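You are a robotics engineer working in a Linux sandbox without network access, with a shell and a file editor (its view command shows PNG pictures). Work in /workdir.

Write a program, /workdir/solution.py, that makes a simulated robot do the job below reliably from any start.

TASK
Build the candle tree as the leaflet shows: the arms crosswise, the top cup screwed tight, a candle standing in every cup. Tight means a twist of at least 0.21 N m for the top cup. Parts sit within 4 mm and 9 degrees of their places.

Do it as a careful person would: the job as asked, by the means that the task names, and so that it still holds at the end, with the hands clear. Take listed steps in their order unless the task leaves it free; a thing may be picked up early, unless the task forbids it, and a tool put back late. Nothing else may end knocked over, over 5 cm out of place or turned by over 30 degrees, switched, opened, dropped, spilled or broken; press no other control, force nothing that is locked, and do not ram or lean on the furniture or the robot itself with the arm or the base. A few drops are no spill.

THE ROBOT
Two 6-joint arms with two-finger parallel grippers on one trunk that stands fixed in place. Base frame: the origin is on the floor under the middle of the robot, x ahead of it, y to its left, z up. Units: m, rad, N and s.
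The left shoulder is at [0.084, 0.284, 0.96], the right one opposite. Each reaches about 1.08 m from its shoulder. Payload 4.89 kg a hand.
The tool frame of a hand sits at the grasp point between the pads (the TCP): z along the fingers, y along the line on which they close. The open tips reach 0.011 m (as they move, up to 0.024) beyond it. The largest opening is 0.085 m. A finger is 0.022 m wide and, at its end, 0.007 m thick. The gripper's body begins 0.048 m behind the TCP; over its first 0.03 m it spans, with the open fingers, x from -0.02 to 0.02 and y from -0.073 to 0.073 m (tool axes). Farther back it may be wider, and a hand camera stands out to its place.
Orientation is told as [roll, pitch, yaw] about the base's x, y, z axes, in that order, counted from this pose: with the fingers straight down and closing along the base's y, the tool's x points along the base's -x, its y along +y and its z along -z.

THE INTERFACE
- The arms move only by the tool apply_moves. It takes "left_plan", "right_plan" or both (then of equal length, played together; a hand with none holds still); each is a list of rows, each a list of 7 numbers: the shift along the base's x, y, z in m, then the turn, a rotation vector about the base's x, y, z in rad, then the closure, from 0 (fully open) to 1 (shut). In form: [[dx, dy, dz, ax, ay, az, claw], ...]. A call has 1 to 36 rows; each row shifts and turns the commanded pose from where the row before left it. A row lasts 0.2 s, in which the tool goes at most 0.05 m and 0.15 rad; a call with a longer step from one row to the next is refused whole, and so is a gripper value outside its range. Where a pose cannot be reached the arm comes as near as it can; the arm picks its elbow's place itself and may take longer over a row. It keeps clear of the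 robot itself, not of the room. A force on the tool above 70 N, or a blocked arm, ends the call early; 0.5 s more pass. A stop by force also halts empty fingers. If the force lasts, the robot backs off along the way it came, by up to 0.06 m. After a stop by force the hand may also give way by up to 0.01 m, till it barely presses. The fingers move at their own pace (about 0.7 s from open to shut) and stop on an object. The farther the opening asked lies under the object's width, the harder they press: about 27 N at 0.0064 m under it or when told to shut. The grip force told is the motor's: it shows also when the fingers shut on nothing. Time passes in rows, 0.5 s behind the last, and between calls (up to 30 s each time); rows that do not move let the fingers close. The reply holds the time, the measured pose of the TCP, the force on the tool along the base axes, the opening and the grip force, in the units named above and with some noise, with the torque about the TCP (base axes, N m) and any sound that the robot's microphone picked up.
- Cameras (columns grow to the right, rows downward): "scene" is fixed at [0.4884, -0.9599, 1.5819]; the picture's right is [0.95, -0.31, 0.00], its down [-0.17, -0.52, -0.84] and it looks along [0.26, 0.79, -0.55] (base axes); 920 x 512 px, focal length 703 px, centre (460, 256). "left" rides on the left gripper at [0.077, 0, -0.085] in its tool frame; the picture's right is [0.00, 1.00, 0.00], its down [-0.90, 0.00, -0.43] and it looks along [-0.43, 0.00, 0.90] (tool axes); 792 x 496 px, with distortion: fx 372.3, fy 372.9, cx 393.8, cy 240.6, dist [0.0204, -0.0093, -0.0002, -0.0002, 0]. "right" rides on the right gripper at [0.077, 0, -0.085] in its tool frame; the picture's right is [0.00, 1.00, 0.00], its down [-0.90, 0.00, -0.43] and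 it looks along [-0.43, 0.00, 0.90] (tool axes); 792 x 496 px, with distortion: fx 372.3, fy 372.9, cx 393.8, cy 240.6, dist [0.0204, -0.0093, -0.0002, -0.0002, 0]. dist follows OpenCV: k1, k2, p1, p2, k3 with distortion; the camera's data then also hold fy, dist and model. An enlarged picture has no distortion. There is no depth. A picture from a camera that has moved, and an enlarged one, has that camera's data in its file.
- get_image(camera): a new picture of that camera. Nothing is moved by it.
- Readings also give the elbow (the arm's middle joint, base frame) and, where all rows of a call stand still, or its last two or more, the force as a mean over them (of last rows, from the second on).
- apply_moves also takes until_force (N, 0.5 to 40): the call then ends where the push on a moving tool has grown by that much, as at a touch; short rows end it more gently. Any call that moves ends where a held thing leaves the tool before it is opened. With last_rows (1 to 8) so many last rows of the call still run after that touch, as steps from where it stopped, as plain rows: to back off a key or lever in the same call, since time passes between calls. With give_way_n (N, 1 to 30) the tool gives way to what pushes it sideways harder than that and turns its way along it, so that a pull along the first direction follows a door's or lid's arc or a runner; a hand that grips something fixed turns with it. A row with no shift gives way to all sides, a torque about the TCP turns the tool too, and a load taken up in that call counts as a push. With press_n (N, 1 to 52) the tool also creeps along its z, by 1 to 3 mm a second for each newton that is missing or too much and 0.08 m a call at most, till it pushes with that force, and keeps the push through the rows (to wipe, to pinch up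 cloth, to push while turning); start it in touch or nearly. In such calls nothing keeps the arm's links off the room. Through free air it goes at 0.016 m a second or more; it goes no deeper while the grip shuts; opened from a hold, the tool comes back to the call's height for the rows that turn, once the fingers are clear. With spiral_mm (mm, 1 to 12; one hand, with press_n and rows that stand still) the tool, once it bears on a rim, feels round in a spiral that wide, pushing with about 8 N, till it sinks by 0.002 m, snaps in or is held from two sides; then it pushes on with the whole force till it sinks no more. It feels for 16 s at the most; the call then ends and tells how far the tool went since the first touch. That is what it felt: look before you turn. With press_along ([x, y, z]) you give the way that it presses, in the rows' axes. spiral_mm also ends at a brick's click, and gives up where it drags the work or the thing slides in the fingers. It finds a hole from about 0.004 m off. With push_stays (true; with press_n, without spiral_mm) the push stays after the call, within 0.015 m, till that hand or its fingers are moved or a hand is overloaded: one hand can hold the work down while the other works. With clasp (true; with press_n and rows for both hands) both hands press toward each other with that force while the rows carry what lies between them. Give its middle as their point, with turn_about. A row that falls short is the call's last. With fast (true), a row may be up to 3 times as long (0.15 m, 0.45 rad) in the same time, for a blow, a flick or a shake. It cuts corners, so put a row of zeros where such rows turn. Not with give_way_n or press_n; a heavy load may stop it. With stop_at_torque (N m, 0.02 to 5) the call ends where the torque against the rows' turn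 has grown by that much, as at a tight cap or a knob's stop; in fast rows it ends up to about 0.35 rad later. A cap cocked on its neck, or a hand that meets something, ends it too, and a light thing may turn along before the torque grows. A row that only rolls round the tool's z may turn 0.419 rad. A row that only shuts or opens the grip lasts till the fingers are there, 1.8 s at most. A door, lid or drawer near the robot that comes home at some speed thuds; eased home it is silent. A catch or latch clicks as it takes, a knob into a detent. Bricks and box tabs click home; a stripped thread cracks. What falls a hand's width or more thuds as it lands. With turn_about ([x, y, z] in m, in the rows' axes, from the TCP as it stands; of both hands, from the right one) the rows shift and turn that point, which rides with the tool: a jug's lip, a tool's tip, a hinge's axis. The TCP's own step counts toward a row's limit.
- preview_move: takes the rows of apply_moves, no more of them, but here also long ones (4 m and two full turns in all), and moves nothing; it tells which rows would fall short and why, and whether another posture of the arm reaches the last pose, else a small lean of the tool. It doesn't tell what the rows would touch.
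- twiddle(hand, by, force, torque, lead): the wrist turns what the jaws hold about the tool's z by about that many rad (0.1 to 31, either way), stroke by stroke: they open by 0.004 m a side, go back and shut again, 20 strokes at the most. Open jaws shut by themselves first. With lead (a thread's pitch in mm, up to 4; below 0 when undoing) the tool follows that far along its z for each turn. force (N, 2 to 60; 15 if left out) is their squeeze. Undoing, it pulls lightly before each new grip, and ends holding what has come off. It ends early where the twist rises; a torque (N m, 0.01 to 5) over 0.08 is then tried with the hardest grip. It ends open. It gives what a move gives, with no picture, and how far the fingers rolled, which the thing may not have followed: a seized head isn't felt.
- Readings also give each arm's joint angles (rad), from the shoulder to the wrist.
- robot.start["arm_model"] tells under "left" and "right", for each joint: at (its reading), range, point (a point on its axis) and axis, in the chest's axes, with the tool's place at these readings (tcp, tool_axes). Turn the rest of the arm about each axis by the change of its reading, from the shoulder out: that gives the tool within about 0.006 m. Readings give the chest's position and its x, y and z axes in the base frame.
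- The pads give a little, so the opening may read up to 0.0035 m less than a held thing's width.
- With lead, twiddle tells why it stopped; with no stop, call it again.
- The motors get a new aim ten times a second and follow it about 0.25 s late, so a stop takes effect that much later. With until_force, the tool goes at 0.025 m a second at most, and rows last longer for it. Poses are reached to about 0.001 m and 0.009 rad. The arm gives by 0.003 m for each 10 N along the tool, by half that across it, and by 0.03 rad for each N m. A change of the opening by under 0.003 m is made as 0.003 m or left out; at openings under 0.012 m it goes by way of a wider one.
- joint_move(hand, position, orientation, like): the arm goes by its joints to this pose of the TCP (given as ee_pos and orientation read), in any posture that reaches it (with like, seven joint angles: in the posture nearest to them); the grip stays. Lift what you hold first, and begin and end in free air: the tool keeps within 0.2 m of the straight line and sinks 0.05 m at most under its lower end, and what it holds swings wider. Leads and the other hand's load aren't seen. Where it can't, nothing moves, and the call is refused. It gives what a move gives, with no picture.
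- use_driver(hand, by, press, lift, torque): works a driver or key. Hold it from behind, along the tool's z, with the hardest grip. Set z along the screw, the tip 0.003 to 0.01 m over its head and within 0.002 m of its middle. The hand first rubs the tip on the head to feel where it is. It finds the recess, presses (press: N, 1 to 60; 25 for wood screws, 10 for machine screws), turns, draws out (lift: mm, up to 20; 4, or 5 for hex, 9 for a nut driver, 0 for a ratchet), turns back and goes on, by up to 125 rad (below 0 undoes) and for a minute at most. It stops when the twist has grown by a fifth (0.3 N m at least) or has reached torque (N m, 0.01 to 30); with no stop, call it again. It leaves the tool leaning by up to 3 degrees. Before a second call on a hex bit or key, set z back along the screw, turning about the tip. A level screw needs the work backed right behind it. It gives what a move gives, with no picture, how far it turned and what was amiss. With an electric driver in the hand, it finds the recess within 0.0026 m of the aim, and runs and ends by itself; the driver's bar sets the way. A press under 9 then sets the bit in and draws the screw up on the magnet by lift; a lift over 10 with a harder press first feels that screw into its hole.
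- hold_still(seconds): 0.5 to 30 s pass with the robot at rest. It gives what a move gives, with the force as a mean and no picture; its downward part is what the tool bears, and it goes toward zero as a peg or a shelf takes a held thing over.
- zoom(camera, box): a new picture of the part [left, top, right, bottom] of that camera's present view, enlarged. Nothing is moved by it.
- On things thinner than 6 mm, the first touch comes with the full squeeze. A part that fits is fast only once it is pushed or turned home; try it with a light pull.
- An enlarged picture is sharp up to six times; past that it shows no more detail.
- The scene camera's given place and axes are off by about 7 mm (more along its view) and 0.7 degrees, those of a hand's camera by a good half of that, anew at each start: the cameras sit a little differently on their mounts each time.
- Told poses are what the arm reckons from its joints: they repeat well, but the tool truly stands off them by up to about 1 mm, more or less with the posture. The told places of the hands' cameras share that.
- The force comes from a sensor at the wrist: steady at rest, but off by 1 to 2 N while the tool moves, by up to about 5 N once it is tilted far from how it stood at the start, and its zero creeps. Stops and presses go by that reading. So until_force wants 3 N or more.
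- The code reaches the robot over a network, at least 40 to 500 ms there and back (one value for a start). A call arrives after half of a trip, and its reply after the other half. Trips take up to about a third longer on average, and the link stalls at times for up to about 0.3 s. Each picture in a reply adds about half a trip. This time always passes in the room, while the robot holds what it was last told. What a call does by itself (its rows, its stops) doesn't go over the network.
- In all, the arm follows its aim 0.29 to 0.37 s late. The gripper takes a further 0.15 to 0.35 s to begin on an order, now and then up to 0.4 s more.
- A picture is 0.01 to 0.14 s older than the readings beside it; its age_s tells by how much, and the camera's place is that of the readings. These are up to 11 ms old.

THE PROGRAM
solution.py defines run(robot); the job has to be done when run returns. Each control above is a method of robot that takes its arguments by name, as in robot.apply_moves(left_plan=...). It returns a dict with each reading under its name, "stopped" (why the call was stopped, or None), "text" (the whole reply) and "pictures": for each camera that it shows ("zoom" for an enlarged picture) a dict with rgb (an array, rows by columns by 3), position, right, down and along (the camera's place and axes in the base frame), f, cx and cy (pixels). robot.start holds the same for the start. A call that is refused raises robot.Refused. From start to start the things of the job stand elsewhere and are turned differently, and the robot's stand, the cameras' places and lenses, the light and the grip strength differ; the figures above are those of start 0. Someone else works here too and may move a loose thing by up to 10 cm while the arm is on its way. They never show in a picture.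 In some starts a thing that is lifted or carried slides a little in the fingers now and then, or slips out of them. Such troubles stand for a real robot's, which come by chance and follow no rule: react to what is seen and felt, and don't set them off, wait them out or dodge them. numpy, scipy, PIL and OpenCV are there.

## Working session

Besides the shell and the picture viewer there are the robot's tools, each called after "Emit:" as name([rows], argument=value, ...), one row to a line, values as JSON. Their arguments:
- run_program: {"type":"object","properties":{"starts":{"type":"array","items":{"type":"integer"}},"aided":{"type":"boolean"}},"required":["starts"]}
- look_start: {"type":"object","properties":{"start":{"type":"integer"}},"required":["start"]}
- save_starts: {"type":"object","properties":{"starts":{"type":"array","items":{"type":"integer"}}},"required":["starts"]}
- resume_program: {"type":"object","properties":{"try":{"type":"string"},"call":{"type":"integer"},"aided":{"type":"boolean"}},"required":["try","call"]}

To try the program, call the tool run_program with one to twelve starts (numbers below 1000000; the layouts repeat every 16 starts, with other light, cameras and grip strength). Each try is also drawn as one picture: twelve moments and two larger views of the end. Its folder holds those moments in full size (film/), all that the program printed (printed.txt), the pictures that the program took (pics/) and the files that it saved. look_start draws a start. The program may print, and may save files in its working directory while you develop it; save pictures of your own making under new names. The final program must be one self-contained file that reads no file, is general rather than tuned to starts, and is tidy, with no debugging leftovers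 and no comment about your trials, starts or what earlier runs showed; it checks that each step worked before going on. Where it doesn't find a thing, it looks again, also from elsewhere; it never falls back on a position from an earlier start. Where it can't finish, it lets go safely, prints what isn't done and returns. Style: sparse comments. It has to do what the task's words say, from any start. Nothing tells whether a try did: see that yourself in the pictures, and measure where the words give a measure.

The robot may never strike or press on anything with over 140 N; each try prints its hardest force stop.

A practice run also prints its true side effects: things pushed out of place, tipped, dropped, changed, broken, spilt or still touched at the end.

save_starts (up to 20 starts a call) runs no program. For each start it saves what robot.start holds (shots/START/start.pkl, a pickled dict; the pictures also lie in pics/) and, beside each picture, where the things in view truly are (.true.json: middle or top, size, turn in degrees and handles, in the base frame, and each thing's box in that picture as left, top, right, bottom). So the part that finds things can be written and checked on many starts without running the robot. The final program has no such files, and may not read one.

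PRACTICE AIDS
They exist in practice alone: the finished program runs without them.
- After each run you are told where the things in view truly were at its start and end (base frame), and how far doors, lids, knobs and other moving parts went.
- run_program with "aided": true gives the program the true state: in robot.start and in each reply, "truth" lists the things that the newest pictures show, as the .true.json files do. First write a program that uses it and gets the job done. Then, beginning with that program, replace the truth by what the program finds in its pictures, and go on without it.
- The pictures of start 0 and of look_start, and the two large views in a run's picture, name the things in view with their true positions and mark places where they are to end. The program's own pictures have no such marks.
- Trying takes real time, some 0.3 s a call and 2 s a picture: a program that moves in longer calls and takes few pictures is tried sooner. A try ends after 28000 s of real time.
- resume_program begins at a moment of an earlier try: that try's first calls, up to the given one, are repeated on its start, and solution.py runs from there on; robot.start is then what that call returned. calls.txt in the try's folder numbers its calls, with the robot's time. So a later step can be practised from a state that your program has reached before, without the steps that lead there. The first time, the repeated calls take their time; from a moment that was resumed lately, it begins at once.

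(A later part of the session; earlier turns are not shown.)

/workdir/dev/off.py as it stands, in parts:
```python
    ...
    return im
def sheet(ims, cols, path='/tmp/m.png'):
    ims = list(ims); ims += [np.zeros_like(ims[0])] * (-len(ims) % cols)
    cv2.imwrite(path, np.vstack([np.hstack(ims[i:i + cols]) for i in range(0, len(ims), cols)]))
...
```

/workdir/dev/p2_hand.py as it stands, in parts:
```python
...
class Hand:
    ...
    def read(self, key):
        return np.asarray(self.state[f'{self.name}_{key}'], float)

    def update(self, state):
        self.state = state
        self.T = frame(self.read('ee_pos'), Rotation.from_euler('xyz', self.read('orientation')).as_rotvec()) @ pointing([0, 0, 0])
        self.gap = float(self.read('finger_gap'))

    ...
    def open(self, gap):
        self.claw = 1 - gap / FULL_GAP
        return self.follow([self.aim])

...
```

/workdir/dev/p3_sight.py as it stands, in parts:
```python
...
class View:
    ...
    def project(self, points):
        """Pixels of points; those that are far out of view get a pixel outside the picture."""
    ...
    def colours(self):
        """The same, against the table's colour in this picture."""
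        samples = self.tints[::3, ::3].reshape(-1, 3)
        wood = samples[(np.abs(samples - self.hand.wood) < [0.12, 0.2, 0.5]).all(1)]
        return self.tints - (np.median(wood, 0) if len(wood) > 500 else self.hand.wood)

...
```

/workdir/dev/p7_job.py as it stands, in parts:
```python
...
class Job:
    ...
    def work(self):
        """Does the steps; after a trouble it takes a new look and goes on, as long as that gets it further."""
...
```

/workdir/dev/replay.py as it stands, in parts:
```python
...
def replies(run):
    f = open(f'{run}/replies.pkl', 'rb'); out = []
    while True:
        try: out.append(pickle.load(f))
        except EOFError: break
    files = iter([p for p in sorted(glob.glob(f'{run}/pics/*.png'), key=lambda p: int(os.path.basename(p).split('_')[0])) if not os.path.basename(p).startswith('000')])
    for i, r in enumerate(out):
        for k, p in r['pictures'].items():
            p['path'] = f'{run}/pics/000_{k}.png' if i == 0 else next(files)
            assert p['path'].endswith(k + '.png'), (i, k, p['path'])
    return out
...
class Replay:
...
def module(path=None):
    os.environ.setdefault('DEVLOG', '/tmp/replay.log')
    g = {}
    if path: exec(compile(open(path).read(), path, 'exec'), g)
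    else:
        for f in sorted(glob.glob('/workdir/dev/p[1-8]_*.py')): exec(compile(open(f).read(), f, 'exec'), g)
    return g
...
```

```bash
cd /workdir && grep -A36 "#212 " runs/014_start23/log.txt | cut -c1-170 | sed 's/apply n=1//'; python - <<'E'
import sys; sys.path.insert(0,'dev')
from replay import *
for s in (17,18,19,20,23,24,28):
    R=replies(f'runs/014_start{s}')
    k=[i for i,r in enumerate(R) if 'rolled' in r['text']]
    a=max(i for i in range(k[0]) if R[i]['pictures']); b=min(i for i in range(k[-1],len(R)) if R[i]['pictures'])
    for i in (a,b): print(s,i,[(t['name'][:6],t['yaw'],t['centre'][2]) for t in R[i]['truth'] if any(w in t['name'] for w in ('foot','arm','top'))])
E
```

```text
      #212 t=651.3 l twidd n=0 {'by': 31, 'force': 15, 'lead': 1.0} p=[0.889 0.157 0.921] F=[ 0.3  0.3 -0.6] M=[-0.07  0.05  0.01] gap=0.0479 ['fingers rolled: 6.51', 'st
      #213 t=652.5 l   p=[0.889 0.157 0.921] F=[ 0.3  0.  -0.8] M=[-0.04  0.05  0.  ] gap=0.0439 
      #214 t=653.6 l   p=[0.889 0.157 0.921] F=[ 0.4  0.2 -0.8] M=[-0.05  0.07  0.  ] gap=0.0439 
      #215 t=654.6 l   p=[0.889 0.157 0.921] F=[ 0.4  0.1 -0.8] M=[-0.05  0.05  0.01] gap=0.0439 
      #216 t=655.5 l   p=[0.889 0.157 0.921] F=[ 0.6  0.  -0.8] M=[-0.03  0.08  0.  ] gap=0.0439 
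      #217 t=656.5 l   p=[0.889 0.157 0.921] F=[ 0.4  0.1 -0.6] M=[-0.04  0.06  0.  ] gap=0.0439 
      #218 t=658.1 l   p=[0.889 0.157 0.921] F=[ 0.4  0.4 -0.7] M=[-0.03  0.06  0.01] gap=0.032 
      #219 t=659.1 l   p=[0.889 0.157 0.921] F=[ 0.3  0.3 -0.3] M=[-0.04  0.09  0.17] gap=0.0316 
      #220 t=660.0 l   p=[0.889 0.157 0.921] F=[ 0.2  0.  -0.3] M=[-0.02  0.04  0.17] gap=0.0316 
      #221 t=661.0 l   p=[0.889 0.157 0.921] F=[ 0.7 -0.1 -0.7] M=[-0.01  0.12  0.17] gap=0.0316 
      #222 t=662.0 l   p=[0.889 0.157 0.921] F=[ 0.5 -0.3 -0.8] M=[0.03 0.07 0.19] gap=0.0316 
      #223 t=663.0 l   p=[0.889 0.157 0.921] F=[ 0.5 -0.2 -0.5] M=[0.01 0.06 0.2 ] gap=0.0316 
      #224 t=664.0 l   p=[0.889 0.157 0.921] F=[ 1.3 -0.4  0.2] M=[0.13 0.08 0.18] gap=0.0316 
      #225 t=665.0 l   p=[0.889 0.157 0.921] F=[ 0.8  0.  -0.1] M=[-0.04  0.09  0.2 ] gap=0.0316 
      #226 t=665.9 l   p=[0.889 0.157 0.921] F=[ 0.8 -0.4 -0.5] M=[0.02 0.06 0.24] gap=0.0316 
      #227 t=666.9 l   p=[0.889 0.157 0.921] F=[ 0.6 -0.5 -0.3] M=[0.07 0.04 0.23] gap=0.0316 
      #228 t=667.9 l   p=[0.889 0.157 0.921] F=[ 0.8 -0.5 -0.4] M=[0.02 0.04 0.25] gap=0.0316 
      #229 t=668.9 l   p=[0.889 0.157 0.921] F=[ 0.6 -0.5 -0.5] M=[0.04 0.02 0.2 ] gap=0.0316 
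      #230 t=669.8 l   p=[0.889 0.157 0.921] F=[ 0.4 -0.1 -0.1] M=[0.06 0.02 0.25] gap=0.0316 
      #231 t=670.8 l   p=[0.889 0.157 0.921] F=[ 0.2 -0.4 -0.5] M=[0.04 0.03 0.24] gap=0.0316 
      #232 t=671.8 l   p=[0.889 0.157 0.921] F=[ 0.4  0.  -0.6] M=[-0.04  0.06  0.29] gap=0.0316 
      #233 t=672.8 l   p=[0.889 0.157 0.921] F=[ 0.3 -0.1 -0.4] M=[-0.01  0.03  0.27] gap=0.0316 
      #234 t=673.7 l   p=[0.889 0.157 0.921] F=[ 0.5 -0.1 -0.5] M=[-0.04  0.02  0.28] gap=0.0316 
      #235 t=674.7 l   p=[0.89  0.157 0.921] F=[ 0.8 -0.1 -0.4] M=[-0.06  0.03  0.31] gap=0.0316 
      #236 t=675.7 l   p=[0.89  0.157 0.921] F=[ 0.6 -0.1 -0.4] M=[-0.04  0.06  0.36] gap=0.0316 
  torques [0.    0.    0.168 0.168 0.168 0.188 0.198 0.177 0.198 0.237 0.228 0.247 0.198 0.247 0.237 0.287 0.268 0.278 0.307 0.357] 0.0025
      #237 t=677.1 l   p=[0.89  0.157 0.921] F=[ 0.3  0.  -0.2] M=[-0.03  0.03  0.  ] gap=0.0435 
      #238 t=679.2 l apply n=7  p=[0.89  0.157 0.971] F=[ 0.  -0.3 -0.6] M=[ 0.02 -0.01  0.  ] gap=0.0435 
      #239 get_image left wall 1100 cpu 58
      settled by [-0.256 -0.209  0.221]
  tree [('foot', 0.69, [0.8, 0.7, -0.2], -0.0), ('long arm', 0.7, [0.3, -0.3, 0.1], -2.0), ('bead', 0.37, [-0.2, 0.1, -0.0], 0.0), ('medium arm', 0.72, [0.2, -0.1, -0.1],
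  placed 0.73 [err [-0.1  0.   1.6] lean 0.0 true 0]
take candle left 0.047 tilt 12 0.04 [ 0.852 -0.087  0.748] 
      #240 t=681.3 l   p=[0.89  0.157 0.97 ] F=[ 0.  -0.2 -0.5] M=[0.02 0.01 0.01] gap=0.0405 
      #241 t=684.9 l 4  p=[ 0.851 -0.086  0.868] F=[ 0.4 -0.6 -0.4] M=[ 0.06  0.04 -0.02] gap=0.0405 
      #242 get_image left wall 1105 cpu 58
      settled by [-0.453 -0.257  0.449]
17 204 [('candle', 157.0, 0.822), ('long a', -112.0, 0.813), ('medium', 158.0, 0.853), ('short ', 68.0, 0.893), ('top cu', 160.0, 0.935)]
17 225 [('candle', 147.0, 0.822), ('long a', -123.0, 0.813), ('medium', 147.0, 0.853), ('short ', 57.0, 0.893), ('top cu', 133.0, 0.909)]
18 293 [('candle', -60.0, 0.822), ('long a', -61.0, 0.813), ('medium', 29.0, 0.853), ('short ', 119.0, 0.893), ('top cu', 10.0, 0.934)]
18 315 [('candle', -68.0, 0.822), ('long a', -69.0, 0.813), ('medium', 21.0, 0.853), ('short ', 111.0, 0.893), ('top cu', -15.0, 0.909)]
19 332 [('candle', 72.0, 0.822), ('long a', -108.0, 0.813), ('medium', -18.0, 0.853), ('short ', 72.0, 0.893), ('top cu', -150.0, 0.935)]
19 353 [('candle', 54.0, 0.822), ('long a', -126.0, 0.813), ('medium', -37.0, 0.853), ('short ', 53.0, 0.893), ('top cu', 172.0, 0.909)]
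20 214 [('candle', 13.0, 0.822), ('long a', 13.0, 0.813), ('medium', -77.0, 0.853), ('short ', 13.0, 0.893), ('top cu', -149.0, 0.935)]
20 235 [('candle', 13.0, 0.822), ('long a', 12.0, 0.813), ('medium', -78.0, 0.853), ('short ', 12.0, 0.893), ('top cu', 165.0, 0.909)]
23 201 [('candle', -98.0, 0.822), ('long a', 82.0, 0.813), ('medium', -8.0, 0.853), ('short ', -98.0, 0.893), ('top cu', 142.0, 0.934)]
23 239 [('candle', -100.0, 0.822), ('long a', 80.0, 0.813), ('medium', -11.0, 0.853), ('short ', -101.0, 0.893), ('top cu', 130.0, 0.909)]
24 370 [('candle', -26.0, 0.822), ('long a', 64.0, 0.813), ('medium', 154.0, 0.853), ('short ', -116.0, 0.893), ('top cu', -108.0, 0.935)]
24 392 [('candle', -33.0, 0.822), ('long a', 56.0, 0.813), ('medium', 146.0, 0.853), ('short ', -124.0, 0.893), ('top cu', -131.0, 0.909)]
28 275 [('candle', -23.0, 0.822), ('long a', 73.0, 0.813), ('medium', -18.0, 0.853), ('short ', 67.0, 0.893), ('top cu', 110.0, 0.934)]
28 295 [('candle', -24.0, 0.822), ('long a', 71.0, 0.813), ('medium', -20.0, 0.853), ('short ', 65.0, 0.893), ('top cu', 87.0, 0.909)]
```

```bash
cd /workdir && grep -v "^      " runs/014_start28/log.txt | head -42 | cut -c1-250; for s in 17 18 19 20 23 24 26 28; do grep -m1 "  base" runs/014_start$s/log.txt; done
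```

```text
find leaflet [(0.72, array([1.141, 0.02 , 0.85 ]), 0), (0.66, array([1.142, 0.032, 0.85 ]), 0)]
TROUBLE the foot has moved
find leaflet [(0.68, array([1.141, 0.02 , 0.85 ]), 0), (0.67, array([1.141, 0.02 , 0.85 ]), 0)]
find long arm [(0.75, array([0.878, 0.505, 0.745]), 0), (0.5, array([0.869, 0.507, 0.745]), 0)]
find medium arm [(0.72, array([0.71 , 0.376, 0.745]), 0), (0.45, array([0.712, 0.369, 0.76 ]), 180)]
find short arm [(0.71, array([0.89 , 0.304, 0.745]), 0), (0.43, array([0.882, 0.306, 0.754]), 90)]
find candle [(0.58, array([ 0.802, -0.193,  0.784]), 0), (0.53, array([ 0.858, -0.221,  0.784]), 0), (0.34, array([ 0.803, -0.122,  0.784]), 0)]
find top cup [(0.68, array([ 0.951, -0.238,  0.757]), 0), (0.59, array([ 0.951, -0.238,  0.757]), 180)]
find bead [(0.7, array([0.724, 0.206, 0.753]), 0), (0.7, array([0.777, 0.062, 0.753]), 0), (0.64, array([0.943, 0.184, 0.754]), 90)]
calibrated 0.7390092327640401 [ 0.515 -0.53 ] [1.3   0.665] [array([-0.089, -2.288, -3.695,  6.822,  0.831,  1.962]), array([ 0.664, -0.653, -6.04 , -2.089, -0.047,  0.734])]
things [('foot', [0.947, 0.096, 0.739], 67, 0), ('leaflet', [1.029, 0.026, 0.739], -93, 0), ('long arm', [0.878, 0.505, 0.74], 164, 0), ('medium arm', [0.71, 0.376, 0.739], -176, 0), ('short arm', [0.89, 0.304, 0.739], -102, 0), ('candle', [0.802, -0
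site [-0.1   0.05] 0 67.00532176970073
take foot left 0.047 tilt 15 0.028 [0.947 0.096 0.739] relay
  loose foot 0.75 [-0.095  0.155  0.026] 0.0 [err [ 0.6 -0.2 -0.5] yaw 0.0 lean 0.0 true 0]
  loose foot 0.75 [ 0.175  0.132 -0.058] 0.0 [err [ 0.8 -0.1 -0.5] yaw 0.0 lean 0.0 true 0]
  lower short 1.0 [0.049 0.033]
  loose foot 0.74 [-0.918 -0.431 -0.093] 0.0 [err [-0.2 -0.8 -0.6] yaw 0.0 lean 0.0 true 0]
take bead left 0.041 tilt 42 0.052000000000000005 [0.944 0.184 0.74 ] 
  loose bead 0.62 [-0.347  0.599  0.257] -0.0 [err [ 0.3  0.3 -0. ] lean 0.0 true 0]
  loose bead 0.66 [-0.118  0.282 -0.303] 0.0 [err [ 0.2  0.6 -0.3] lean 0.0 true 0]
  held bead 0.69 [-0.643 -0.078  0.735] [-0.005  0.519  0.032] [err [-0.5 -0.2 -0.5] lean 0.3 true 0]
  tree [('foot', 0.67, [0.9, 0.2, 0.1], 0.0)]
  held bead 0.71 [-0.224 -0.067  0.3  ] [-0.002 -0.478  0.015] [err [-0.4  0.1 -0.4] lean 0.4 true 0]
  tree [('foot', 0.68, [-0.3, 0.1, 0.1], 0.0)]
  base [err [ 0.3 -0.5 -0.4] yaw 0.0 lean 0.0 true 0]
  lower short 0.8 [0.176 0.163]
  tree [('foot', 0.64, [0.1, -0.1, 0.2], 0.0), ('bead', 0.65, [0.2, 0.2, 0.2], 0.0)]
  placed 0.65 [err [ 0.7 -0.3 -0.6] lean 0.0 true 0]
take long arm left 0.042 tilt 30 0.048 [0.878 0.505 0.74 ] 
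  loose long arm 0.74 [ 0.387  0.53  -0.201] 0.1 [err [ 0.6 -0.6 -0.1] yaw 0.0 lean 0.1 true 0]
  loose long arm 0.72 [-1.537  0.4    0.066] 0.0 [err [-1.  -0.2 -0. ] yaw 0.0 lean 0.1 true 0]
  held long arm 0.68 [-0.324 -0.218  1.039] [ 0.049 -0.115 -0.077] [err [-0.4 -0.9 -1.2] yaw -0.0 lean 0.1 true 0]
  tree [('foot', 0.64, [-0.6, 0.2, -0.0], 0.0), ('bead', 0.46, [0.2, 0.1, 0.1], -0.0)]
  held long arm 0.67 [-0.344  0.015  0.431] [ 0.053 -0.065 -0.011] [err [-0.4 -0.4 -1.4] yaw -0.0 lean 0.1 true 0]
  tree [('foot', 0.62, [-0.1, -0.0, 0.1], 0.0), ('bead', 0.47, [0.1, 0.1, 0.0], -0.0)]
  base [err [-0.2 -0.4 -0.2] yaw 0.0 lean 0.1 true 0]
  lower short -0.4 [0.121 0.192]
  tree [('foot', 0.72, [-0.1, -0.0, 0.0], 0.0), ('bead', 0.5, [0.2, 0.0, 0.0], 0.0), ('long arm', 0.7, [-0.1, -0.0, 0.1], 0.3)]
  placed 0.7 [err [ 0.7 -0.5 -0.2] yaw 0.4 lean 0.1 true 0]
take bead left 0.043 tilt 36 0.052000000000000005 [0.777 0.062 0.74 ] 
  loose bead 0.66 [-0.331  0.446  0.343] 0.0 [err [-0.4 -0.2  0. ] lean 0.0 true 0]
  loose bead 0.65 [-0.246  0.19  -0.475] 0.0 [err [-0.7 -0.1 -0.5] lean 0.0 true 0]
  base [err [ 0.4 -0.3 -0.3] yaw 1.0 lean 0.1 true 0]
  base [err [ 1.1 -0.4 -0.7] yaw -1.0 lean 0.0 true 0]
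  base [err [0.2 1.  1.1] yaw 0.0 lean 0.1 true 0]
  base [err [ 0.1 -0.1  1. ] yaw -0.0 lean 0.1 true 0]
  base [err [-0.7 -0.   1.5] yaw 0.0 lean 0.1 true 0]
  base [err [ 0.6 -0.8 -0.1] yaw 0.0 lean 0.1 true 0]
  base [err [ 0.4 -0.4 -0.1] yaw 0.0 lean 0.0 true 0]
  base [err [ 0.3 -0.5 -0.4] yaw 0.0 lean 0.0 true 0]
```

```bash
cd /workdir && python - <<'E'
import sys; sys.path.insert(0,'dev')
from replay import *
for s in (28,):
    R=replies(f'runs/014_start{s}'); last=None
    for i,r in enumerate(R):
        if r['pictures']:
            a=[(t['name'][:6],t['yaw'],[round(c,2) for c in t['centre'][:2]]) for t in r['truth'] if any(w in t['name'] for w in ('foot','long'))]
            if a!=last and len(a)==2: print(i,r.get('time'),a); last=a
E
grep -n "take \|TROUBLE" runs/014_start28/log.txt | head -14 | cut -c1-100;  awk '/take bead left 0.043 tilt 36/{c++} c==1' runs/014_start28/log.txt | sed 's/\["stopped in row \([0-9]*\).*/STOP \1/' | grep -v "settled" | head -40 | cut -c1-200
```

```text
0 0.0 [('candle', -22.0, [0.9, 0.02]), ('long a', -16.0, [0.88, 0.51])]
18 None [('candle', -23.0, [0.95, 0.1]), ('long a', -16.0, [0.88, 0.51])]
83 None [('candle', -23.0, [0.85, 0.15]), ('long a', -16.0, [0.88, 0.51])]
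120 None [('candle', -23.0, [0.85, 0.15]), ('long a', 67.0, [0.81, 0.16])]
122 None [('candle', -23.0, [0.85, 0.15]), ('long a', 67.0, [0.85, 0.15])]
129 None [('candle', -23.0, [0.85, 0.15]), ('long a', 67.0, [0.84, 0.15])]
195 None [('candle', -23.0, [0.85, 0.15]), ('long a', 67.0, [0.85, 0.15])]
230 None [('candle', -23.0, [0.85, 0.15]), ('long a', 73.0, [0.85, 0.15])]
295 None [('candle', -24.0, [0.85, 0.15]), ('long a', 71.0, [0.85, 0.15])]
48:TROUBLE the foot has moved
104:take foot left 0.047 tilt 15 0.028 [0.947 0.096 0.739] relay
130:take bead left 0.041 tilt 42 0.052000000000000005 [0.944 0.184 0.74 ] 
168:take long arm left 0.042 tilt 30 0.048 [0.878 0.505 0.74 ] 
208:take bead left 0.043 tilt 36 0.052000000000000005 [0.777 0.062 0.74 ] 
246:take medium arm left 0.046 tilt 12 0.048 [0.71  0.376 0.739] 
259:TROUBLE the medium arm slipped out of the left hand
286:take medium arm left 0.046 tilt 12 0.048 [0.729 0.393 0.739] 
324:take bead left 0.045 tilt 24 0.052000000000000005 [0.724 0.207 0.739] 
361:take short arm left 0.049 tilt 0 0.048 [0.89  0.304 0.739] 
400:take top cup right 0.047 tilt 12 0.05160000000000001 [ 0.951 -0.237  0.739] relay
431:take top cup left 0.05 tilt 0 0.05160000000000001 [ 0.634 -0.2    0.739] 
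484:take candle left 0.047 tilt 12 0.04 [ 0.802 -0.137  0.745] 
523:take candle right 0.048 tilt 0 0.04 [ 0.858 -0.166  0.745] 
take bead left 0.043 tilt 36 0.052000000000000005 [0.777 0.062 0.74 ] 
      #130 t=296.2 l apply n=1  p=[0.842 0.136 0.94 ] F=[-0.1 -1.7 -1.8] M=[ 0.33 -0.05  0.03] gap=0.0521 
      #131 t=303.0 l apply n=30  p=[0.77  0.066 0.815] F=[-1.1 -1.7 -0.7] M=[ 0.16 -0.15  0.2 ] gap=0.0521 
      #132 get_image left wall 470 cpu 68
  loose bead 0.66 [-0.331  0.446  0.343] 0.0 [err [-0.4 -0.2  0. ] lean 0.0 true 0]
      #133 t=304.7 l apply n=4  p=[0.77  0.064 0.817] F=[-1.9 -1.8 -0.5] M=[ 0.17 -0.23  0.22] gap=0.0521 
      #134 t=306.2 l apply n=4  p=[0.77  0.064 0.816] F=[-1.4 -2.2 -0.2] M=[ 0.22 -0.14  0.24] gap=0.0521 
      #135 t=309.1 l apply n=11 {'until_force': 6} p=[0.771 0.065 0.766] F=[-0.5 -2.6 -0.6] M=[ 0.26 -0.07  0.25] gap=0.0521 
      #136 get_image left wall 476 cpu 68
  loose bead 0.65 [-0.246  0.19  -0.475] 0.0 [err [-0.7 -0.1 -0.5] lean 0.0 true 0]
      #137 t=310.8 l apply n=1  p=[0.77  0.065 0.766] F=[-0.5 -2.2 -0.3] M=[ 0.24 -0.06  0.23] gap=0.032 
      #138 t=312.5 l apply n=5  p=[0.77  0.065 0.802] F=[-0.7 -2.5 -1.1] M=[ 0.24 -0.14  0.24] gap=0.032 
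      #139 t=317.3 l apply n=19  p=[0.845 0.18  0.946] F=[-0.8 -2.4 -1. ] M=[ 0.25 -0.12  0.24] gap=0.032 
      #140 get_image left wall 487 cpu 69
  held bead 0.69 [-0.612 -0.201  0.223] [-0.007  0.845  0.032] [err [-0.  -0.  -0.4] lean 1.0 true 0]
  tree [('foot', 0.68, [-0.0, 0.3, 0.1], 0.0), ('bead', 0.59, [-0.6, -0.1, -0.1], 0.0), ('long arm', 0.76, [0.1, -0.4, 0.1], -0.2)]
      #141 t=319.5 l apply n=6  p=[0.84  0.146 0.944] F=[-0.9 -1.1 -0.9] M=[ 0.1  -0.14  0.13] gap=0.032 
      #142 get_image left wall 490 cpu 69
  held bead 0.7 [-0.307 -0.016  0.349] [-0.009  0.18   0.04 ] [err [-0.2 -0.4 -0.5] lean 1.2 true 0]
  tree [('foot', 0.68, [0.1, -0.0, -0.1], 0.0), ('bead', 0.68, [-0.2, 0.0, 0.0], -0.0), ('long arm', 0.77, [0.0, 0.1, -0.0], 0.0)]
  base [err [-0.2 -0.3 -0.2] yaw 0.0 lean 0.1 true 0]
      #143 t=321.3 l apply n=4  p=[0.839 0.146 0.939] F=[-1.  -2.5 -0.8] M=[ 0.26 -0.13  0.25] gap=0.032 
      #144 t=322.8 l apply n=4  p=[0.839 0.146 0.939] F=[-1.2 -2.3 -0.4] M=[ 0.24 -0.12  0.23] gap=0.032 
      #145 t=324.4 l apply n=4  p=[0.838 0.147 0.939] F=[ 0.3 -2.5 -0.8] M=[0.27 0.01 0.23] gap=0.032 
      #146 t=331.7 l apply n=36 {'until_force': 4} p=[0.838 0.147 0.844] F=[-0.1 -3.2 -1.8] M=[ 0.22 -0.16  0.2 ] gap=0.032 STOP 34
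  lower short 5.8 [-0.423 -0.076]
      #147 t=333.0 l apply n=4 {'until_force': 4} p=[0.839 0.147 0.841] F=[-1.2 -1.7 -0.8] M=[ 0.16 -0.16  0.18] gap=0.032 STOP 4
  lower short 2.4 [ 0.277 -0.076]
      #148 t=334.4 l apply n=1  p=[0.839 0.147 0.841] F=[-1.4 -1.7 -0.8] M=[ 0.17 -0.18  0.18] gap=0.0521 
      #149 t=337.5 l apply n=12  p=[0.839 0.147 0.942] F=[-1.1 -3.  -1.5] M=[ 0.31 -0.21  0.29] gap=0.0521 
      #150 get_image left wall 513 cpu 69
  tree [('foot', 0.63, [-0.1, -0.1, 0.1], 0.0), ('bead', 0.58, [0.0, -0.0, 0.0], 0.0), ('long arm', 0.74, [0.2, 0.0, -0.1], 0.0), ('bead', 0.68, [-0.2, 0.2, 0.2], -0.0)]
  placed 0.68 [err [ 0.5 -0.2 -0.4] lean 0.1 true 0]
take medium arm left 0.046 tilt 12 0.048 [0.71  0.376 0.739] 
      #151 t=339.3 l apply n=1  p=[0.839 0.147 0.942] F=[-1.2 -3.3 -1.8] M=[ 0.33 -0.25  0.3 ] gap=0.0479 
      #152 t=342.9 l apply n=14  p=[0.708 0.375 0.815] F=[-0.8 -1.5  0.3] M=[ 0.2  -0.09  0.06] gap=0.0479 
      #153 get_image left wall 518 cpu 69
  loose medium arm 0.76 [-0.048  0.115  0.069] 0.0 [err [-0.1 -0.1  0. ] yaw 0.5 lean 0.0 true 0]
      #154 t=346.1 l apply n=11 {'until_force': 6} p=[0.708 0.376 0.766] F=[-0.4 -1.1  0.3] M=[ 0.15 -0.03  0.04] gap=0.0479 
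      #155 get_image left wall 521 cpu 69
```

```bash
cd /workdir && sed -n '/#195 /,/#231 /p' runs/014_start28/log.txt | sed 's/\["stopped in row \([0-9]*\).*/STOP \1/; s/M=.*gap/gap/' | grep -v "settled" | cut -c1-215; python - <<'E'
import sys; sys.path.insert(0,'dev')
from replay import *
R=replies(f'runs/014_start28')
for i in range(190,232):
    if R[i]['pictures']: print(i,[(t['name'][:6],t['yaw']) for t in R[i]['truth'] if any(w in t['name'] for w in ('foot','arm'))])
E
```

```text
      #195 get_image left wall 608 cpu 74
  tree [('foot', 0.72, [0.2, 0.2, -0.1], -0.0), ('long arm', 0.73, [0.1, -0.1, -0.1], -0.0), ('bead', 0.43, [0.0, 0.5, -0.0], 0.0), ('medium arm', 0.74, [0.1, 0.4, 0.2], -0.2)]
  placed 0.74 [err [ 0.2 -0.  -0.2] yaw -0.1 lean 0.0 true 0]
take bead left 0.045 tilt 24 0.052000000000000005 [0.724 0.207 0.739] 
      #196 t=423.9 l apply n=1  p=[0.843 0.147 0.936] F=[-1.  -1.5 -0.1] gap=0.0521 
      #197 t=427.9 l apply n=16  p=[0.72  0.206 0.816] F=[-1.1 -1.7  0.4] gap=0.0521 
      #198 get_image left wall 614 cpu 75
  loose bead 0.65 [0.468 0.228 0.345] -0.0 [err [ 0.4 -0.2 -0.2] lean 0.0 true 0]
      #199 t=429.5 l apply n=4  p=[0.721 0.207 0.816] F=[-1.1 -1.7 -0.7] gap=0.0521 
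      #200 t=431.1 l apply n=4  p=[0.72  0.206 0.816] F=[-0.9 -1.7 -0.8] gap=0.0521 
      #201 t=432.6 l apply n=4  p=[0.721 0.207 0.816] F=[-1.2 -1.8 -0.9] gap=0.0521 
      #202 t=435.6 l apply n=11 {'until_force': 6} p=[0.72  0.207 0.767] F=[-1.3 -1.9 -0.5] gap=0.0521 
      #203 get_image left wall 621 cpu 75
  loose bead 0.67 [-1.357 -0.147  0.067] 0.0 [err [-1.  -0.3 -0.2] lean 0.0 true 0]
      #204 t=437.2 l apply n=1  p=[0.72  0.207 0.767] F=[-1.2 -1.8 -0.4] gap=0.032 
      #205 t=438.9 l apply n=5  p=[0.72  0.207 0.802] F=[-1.3 -2.  -1.2] gap=0.032 
      #206 t=443.8 l apply n=20  p=[0.848 0.18  0.947] F=[-1.4 -1.3 -0.7] gap=0.032 
      #207 get_image left wall 631 cpu 75
  held bead 0.65 [-0.948 -0.088  0.225] [ 0.023  0.065 -0.067] [err [-0.9  0.1  0.4] lean 0.4 true 0]
  tree [('foot', 0.71, [-0.0, -0.1, 0.0], 0.0), ('long arm', 0.74, [-0.1, 0.0, -0.0], 0.0), ('bead', 0.47, [-0.1, 0.3, -0.0], -0.0), ('medium arm', 0.73, [-0.0, -0.0, 0.0], 0.0)]
      #208 t=446.0 l apply n=6  p=[0.844 0.146 0.943] F=[-0.6 -1.4 -1. ] gap=0.032 
      #209 get_image left wall 635 cpu 75
  held bead 0.63 [-0.067 -0.044  0.196] [ 0.027  0.039 -0.075] [err [-0.5  0.2 -0.1] lean 0.3 true 0]
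  tree [('foot', 0.72, [0.0, -0.1, -0.1], 0.0), ('bead', 0.39, [-0.1, -0.0, -0.0], -0.0), ('long arm', 0.75, [0.0, -0.0, 0.0], 0.0), ('bead', 0.58, [-0.2, -0.9, 0.0], 0.0), ('medium arm', 0.74, [0.0, 0.0, 0.0], 0.0)
  base [err [ 0.1 -0.5 -0.5] yaw 0.1 lean 0.0 true 0]
      #210 t=447.9 l apply n=4  p=[0.843 0.146 0.939] F=[-0.8 -1.4 -0.4] gap=0.032 
      #211 t=449.4 l apply n=4  p=[0.842 0.146 0.939] F=[-0.9 -1.3 -0.7] gap=0.032 
      #212 t=451.0 l apply n=4  p=[0.843 0.147 0.94 ] F=[-1.1 -1.7 -0.7] gap=0.032 
      #213 t=456.3 l apply n=23 {'until_force': 4} p=[0.842 0.146 0.879] F=[-1.1 -1.7  0.7] gap=0.032 STOP 23
  lower short 0.8 [0.119 0.062]
      #214 t=457.8 l apply n=1  p=[0.842 0.146 0.879] F=[-0.9 -1.7  0.2] gap=0.0528 
      #215 t=460.1 l apply n=8  p=[0.842 0.146 0.94 ] F=[-1.2 -1.3 -0.6] gap=0.0528 
      #216 get_image left wall 656 cpu 75
  tree [('foot', 0.65, [0.1, -0.1, 0.1], -0.0), ('bead', 0.42, [-0.0, -0.0, -0.0], -0.0), ('long arm', 0.75, [0.0, -0.0, -0.0], 0.0), ('bead', 0.5, [0.0, -0.0, 0.0], 0.0), ('medium arm', 0.69, [0.1, -0.1, -0.0], -0.
  placed 0.68 [err [ 0.4 -0.5 -0.5] lean 0.0 true 0]
take short arm left 0.049 tilt 0 0.048 [0.89  0.304 0.739] 
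      #217 t=461.6 l apply n=1  p=[0.842 0.146 0.94 ] F=[-1.3 -1.3 -0.5] gap=0.0488 
      #218 t=467.8 l apply n=27  p=[0.891 0.303 0.814] F=[-0.5 -0.4  0.5] gap=0.0488 
      #219 get_image left wall 662 cpu 76
  loose short arm 0.75 [0.129 0.225 0.052] -0.0 [err [ 0.5  0.2 -0.1] yaw -0.1 lean 0.0 true 0]
      #220 t=469.5 l apply n=4  p=[0.89  0.305 0.814] F=[-0.9 -0.3  0.3] gap=0.0488 
      #221 t=471.0 l apply n=4  p=[0.891 0.304 0.814] F=[-0.8 -0.1  0.3] gap=0.0488 
      #222 t=472.6 l apply n=4  p=[0.891 0.304 0.814] F=[-1.  -0.8  0.8] gap=0.0488 
      #223 t=475.5 l apply n=11 {'until_force': 6} p=[0.89  0.304 0.765] F=[-1.2 -0.7  1.2] gap=0.0488 
      #224 get_image left wall 669 cpu 76
  loose short arm 0.59 [ 0.221  0.208 -0.1  ] -0.0 [err [ 0.7  0.4 -0.2] yaw -0.2 lean 0.0 true 0]
      #225 t=477.2 l apply n=4  p=[0.891 0.305 0.764] F=[-0.7 -0.9  0.8] gap=0.0488 
      #226 t=478.7 l apply n=4  p=[0.89  0.304 0.764] F=[-0.6 -0.2  0.8] gap=0.0488 
      #227 t=480.1 l apply n=1  p=[0.89  0.304 0.764] F=[-0.8 -0.2  0.7] gap=0.0281 
      #228 t=481.8 l apply n=5  p=[0.89  0.304 0.799] F=[-0.9 -1.  -0.7] gap=0.0281 
      #229 t=486.9 l apply n=21  p=[0.814 0.159 0.945] F=[-0.6  0.4 -0.9] gap=0.0281 
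      #230 get_image left wall 684 cpu 76
  held short arm 0.78 [-0.432 -0.215  0.614] [ 0.02  -0.369  0.023] [err [ 0.1  0.4 -1.2] yaw 0.4 lean 0.6 true 0]
  tree [('foot', 0.62, [-0.7, 0.2, 0.0], 0.0), ('long arm', 0.6, [-0.1, 0.3, -0.1], 5.6), ('bead', 0.43, [0.2, -0.1, 0.0], 0.0), ('medium arm', 0.75, [-0.2, -0.2, -0.1], 5.1), ('bead', 0.67, [-0.0, -0.5, 0.1], 0.0)]
      #231 t=489.1 l apply n=6  p=[0.846 0.145 0.941] F=[-1.7 -0.3 -0.1] gap=0.0281 
195 [('candle', -23.0), ('long a', 67.0), ('medium', -23.0), ('short ', 78.0)]
198 [('candle', -23.0), ('long a', 67.0), ('medium', -23.0), ('short ', 78.0)]
203 [('candle', -23.0), ('long a', 67.0), ('medium', -23.0), ('short ', 78.0)]
207 [('candle', -23.0), ('long a', 67.0), ('medium', -23.0), ('short ', 78.0)]
209 [('candle', -23.0), ('long a', 67.0), ('medium', -23.0), ('short ', 78.0)]
216 [('candle', -23.0), ('long a', 67.0), ('medium', -23.0), ('short ', 78.0)]
219 [('candle', -23.0), ('long a', 67.0), ('medium', -23.0), ('short ', 78.0)]
224 [('candle', -23.0), ('long a', 67.0), ('medium', -23.0), ('short ', 78.0)]
230 [('candle', -23.0), ('long a', 73.0), ('medium', -18.0), ('short ', 67.0)]
```

```bash
cd /workdir && cat > dev/cal.py <<'E'
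import sys; sys.path.insert(0,'/workdir/dev')
from replay import *
G = module(); globals().update({k: v for k, v in G.items() if not k.startswith('__') and k != 'run'})
class Got(BaseException): pass
def cached(run):
    """job and views right after the mount calibration"""
    path = f'/tmp/cal_{os.path.basename(run)}.pkl'
    rob = Replay(run); job = Job(rob); box = {}
    def stop(views): box['v'] = views; raise Got
    job.find_missing = stop
    try: job.work()
    except Got: pass
    del job.find_missing
    return job, box['v'], rob
def true_things(rob):
    out = {}
    for r in rob.all[:rob.n + 1]:
        for t in r.get('truth') or []: out[t['name'], tuple(t['centre'])] = t
    return list(out.values())
E
cat > /tmp/t2.py <<'E'
exec(open('/workdir/dev/cal.py').read())
ims=[]
for s in (16,17,18,19,20,21,22,23,24,26,28,29):
    job, views, rob = cached(f'/workdir/runs/014_start{s}')
    m = Map(views, [], 0.003, (0.35,-0.75),(1.35,0.85)); tot=0
    for v,mask in zip(views,m.masks):
        tot = tot + cv2.remap(np.dstack([v.rgb*mask[...,None],mask]).astype(np.float32), v.project(m.grid+job.table.height*Z), None, cv2.INTER_LINEAR)
    im=np.clip(tot[...,:3]/np.maximum(tot[...,3:],1e-3),0,255).astype(np.uint8)[::-1,::-1,::-1].copy()
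    cv2.putText(im,str(s),(5,20),0,0.7,(255,255,255),2); ims.append(im)
cv2.imwrite('/tmp/m.png',np.vstack([np.hstack(ims[i:i+3]) for i in range(0,12,3)]))
E
time python /tmp/t2.py; grep -h calibrated runs/014_start*/log.txt | cut -c1-70
```

```text
Trouble: the foot has moved
calibrated 0.7388073620323813 [ 0.515 -0.485] [1.3  0.72] [array([-2.6
calibrated 0.7386303234856431 [ 0.525 -0.66 ] [1.3  0.72] [array([3.40
calibrated 0.7403407833888221 [ 0.575 -0.525] [1.3  0.67] [array([ 3.6
calibrated 0.7407250627395842 [ 0.585 -0.53 ] [1.3   0.665] [array([ 4
calibrated 0.7385822104882911 [ 0.58  -0.575] [ 1.3  -0.74] [array([-1
calibrated 0.7409400525687628 [ 0.635 -0.475] [1.3  0.72] [array([  1.
calibrated 0.739304557188665 [ 0.52  -0.535] [1.3   0.665] [array([-3.
calibrated 0.7393060263827557 [ 0.52  -0.635] [1.3  0.57] [array([-1.6
calibrated 0.7390092327640401 [ 0.515 -0.53 ] [1.3   0.665] [array([-0
real	0m27.684s
user	0m29.673s
sys	0m0.449s
```

View /tmp/m.png

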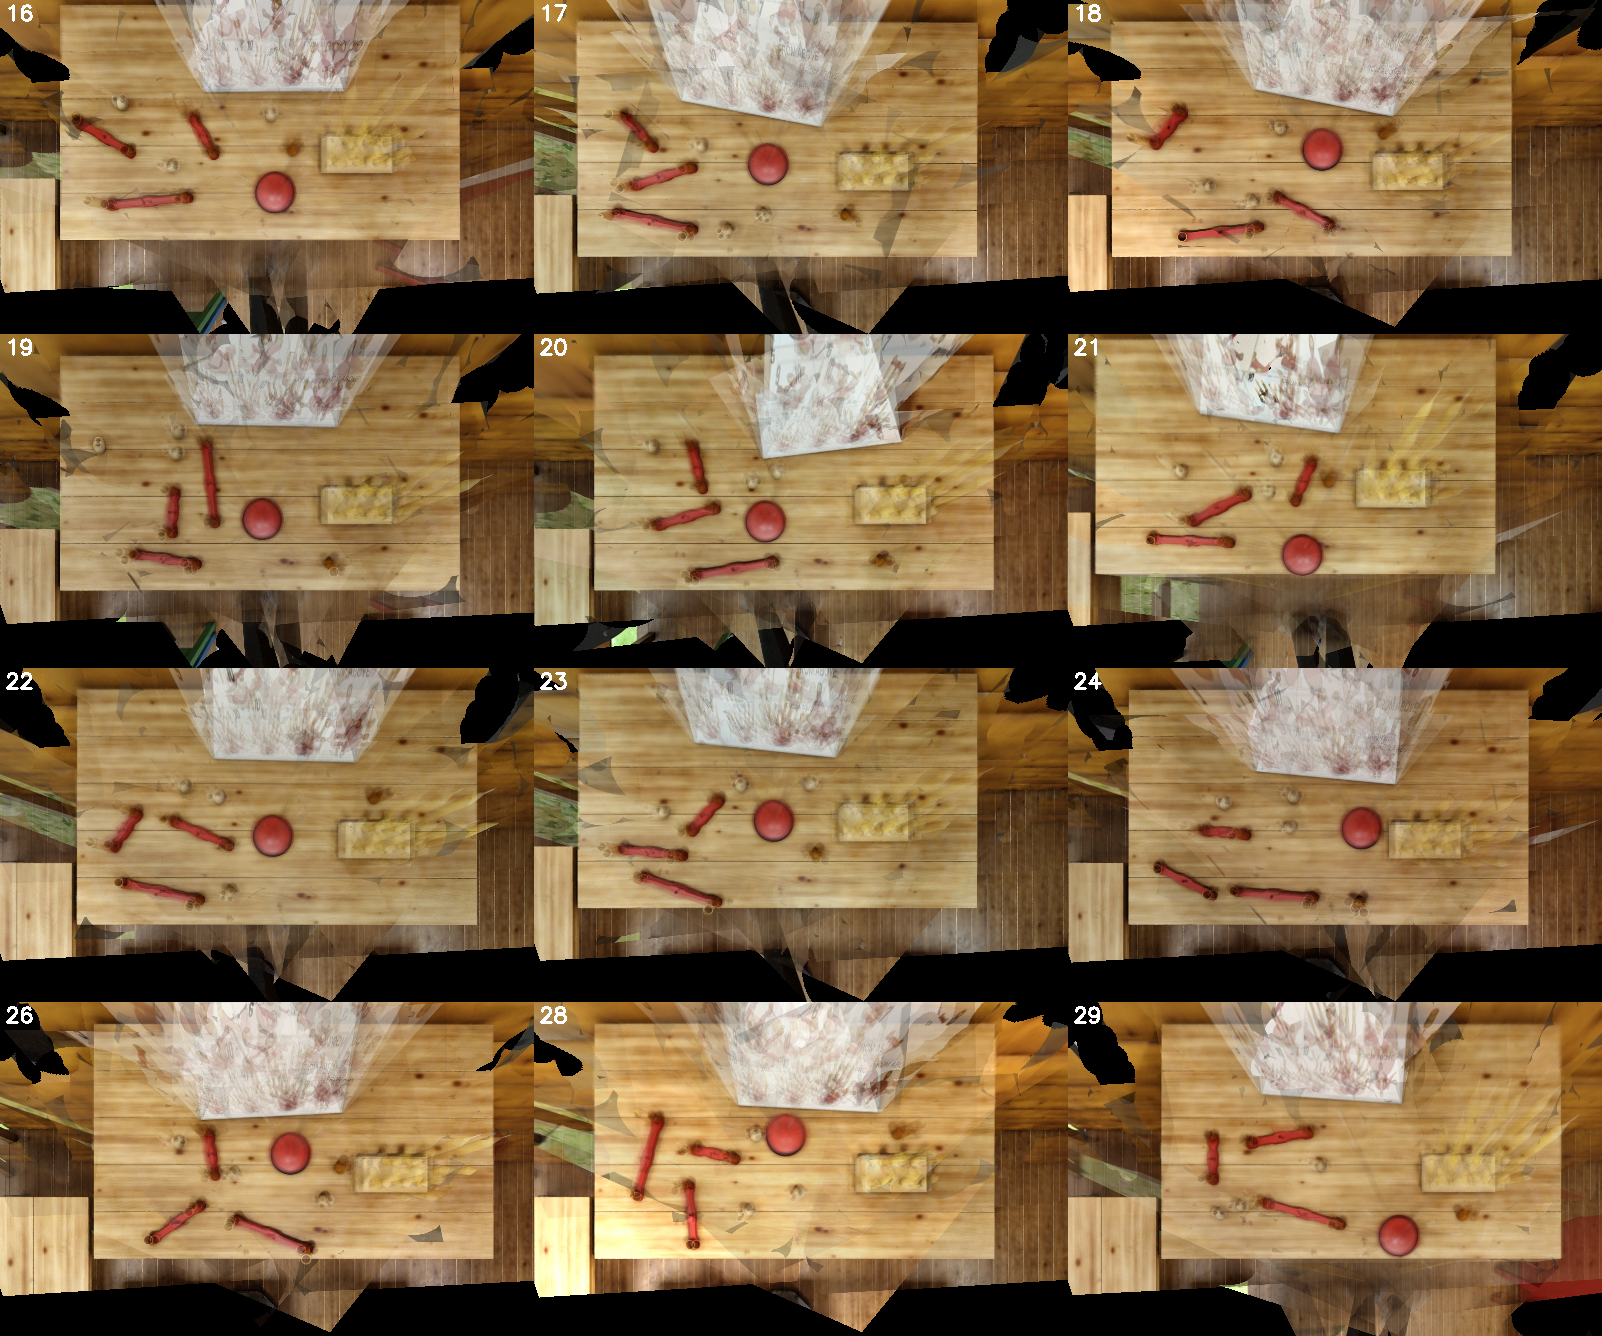

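```bash
cd /workdir && cat > /tmp/t3.py <<'E'
exec(open('/workdir/dev/cal.py').read())
for s in (16,17,18,19,20,21,22,23,24,26,28,29):
    job, views, rob = cached(f'/workdir/runs/014_start{s}')
    m = Map(views, job.things, 0.005); xs, ys = m.grid[:,0,0], m.grid[0,:,1]
    tot=0
    for v,mask in zip(views,m.masks):
        top = cv2.remap(np.dstack([v.colours[...,2]+v.colours[...,1]+v.colours[...,0]/3, mask]).astype(np.float32), v.project(m.grid+job.table.height*Z), None, cv2.INTER_LINEAR)
        b=np.where(top[...,1]>0.99, top[...,0], np.nan)
        d=np.stack([np.roll(b,-1,a)-np.roll(b,1,a) for a in (0,1)]); ok=np.isfinite(d)
        tot=tot+np.stack([np.nan_to_num(d),ok])
    r=tot[0]/np.maximum(tot[1],1)
    rx=np.median(r[0][:,np.abs(ys)<0.45],1); ry=np.median(r[1][np.abs(xs-0.8)<0.15],0)
    def top(a,at):
        out=[];a=a.copy()
        for _ in range(3): i=a.argmax(); out.append((round(at[i],3),round(float(a[i]),2))); a[max(i-3,0):i+4]=-9
        return out
    print(s, top(rx,xs), top(ry,ys), top(-ry,ys))
E
python /tmp/t3.py
```

```text
16 [(0.63, 0.67), (0.775, 0.13), (0.92, 0.08)] [(0.685, 1.07), (-0.53, 0.72), (-0.735, 0.13)] [(0.67, 1.51), (-0.615, 0.14), (-0.57, 0.13)]
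17 [(0.58, 0.51), (0.725, 0.36), (0.515, 0.16)] [(-0.48, 0.73), (-0.74, 0.16), (-0.585, 0.16)] [(0.72, 0.75), (-0.55, 0.18), (-0.53, 0.15)]
18 [(0.58, 0.49), (0.52, 0.19), (1.01, 0.17)] [(-0.48, 0.76), (-0.72, 0.2), (-0.745, 0.2)] [(0.72, 1.07), (-0.735, 0.18), (-0.645, 0.17)]
19 [(0.58, 0.59), (0.725, 0.16), (1.01, 0.12)] [(-0.53, 0.72), (0.23, 0.26), (0.345, 0.18)] [(0.67, 1.31), (0.31, 0.25), (0.195, 0.24)]
20 [(0.585, 0.63), (0.52, 0.1), (0.725, 0.09)] [(-0.53, 0.73), (0.68, 0.34), (-0.665, 0.13)] [(0.67, 1.32), (-0.745, 0.19), (-0.675, 0.13)]
21 [(0.63, 0.52), (0.775, 0.21), (0.915, 0.1)] [(0.785, 0.95), (-0.435, 0.64), (-0.725, 0.22)] [(0.77, 1.15), (-0.715, 0.15), (-0.67, 0.15)]
22 [(0.58, 0.56), (0.725, 0.3), (0.515, 0.15)] [(-0.58, 0.66), (0.805, 0.16), (-0.745, 0.13)] [(0.62, 1.01), (-0.72, 0.11), (-0.69, 0.08)]
23 [(0.63, 0.63), (0.775, 0.27), (0.51, 0.2)] [(0.735, 1.29), (-0.48, 0.8), (-0.585, 0.17)] [(0.72, 1.5), (-0.53, 0.17), (-0.595, 0.14)]
24 [(0.58, 0.56), (0.725, 0.36), (0.515, 0.24)] [(-0.53, 0.79), (0.68, 0.15), (-0.67, 0.15)] [(0.67, 1.44), (-0.66, 0.14), (-0.635, 0.14)]
26 [(0.58, 0.53), (0.725, 0.36), (0.515, 0.25)] [(-0.63, 0.78), (0.64, 0.13), (-0.66, 0.1)] [(0.57, 1.13), (-0.65, 0.15), (-0.715, 0.11)]
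Trouble: the foot has moved
28 [(0.58, 0.47), (0.725, 0.24), (0.515, 0.22)] [(-0.53, 0.71), (0.395, 0.16), (0.68, 0.14)] [(0.67, 0.96), (0.36, 0.2), (-0.545, 0.14)]
29 [(0.58, 0.54), (0.725, 0.2), (1.005, 0.13)] [(-0.63, 0.66), (0.425, 0.14), (0.595, 0.09)] [(0.57, 0.96), (0.395, 0.24), (-0.74, 0.11)]
```

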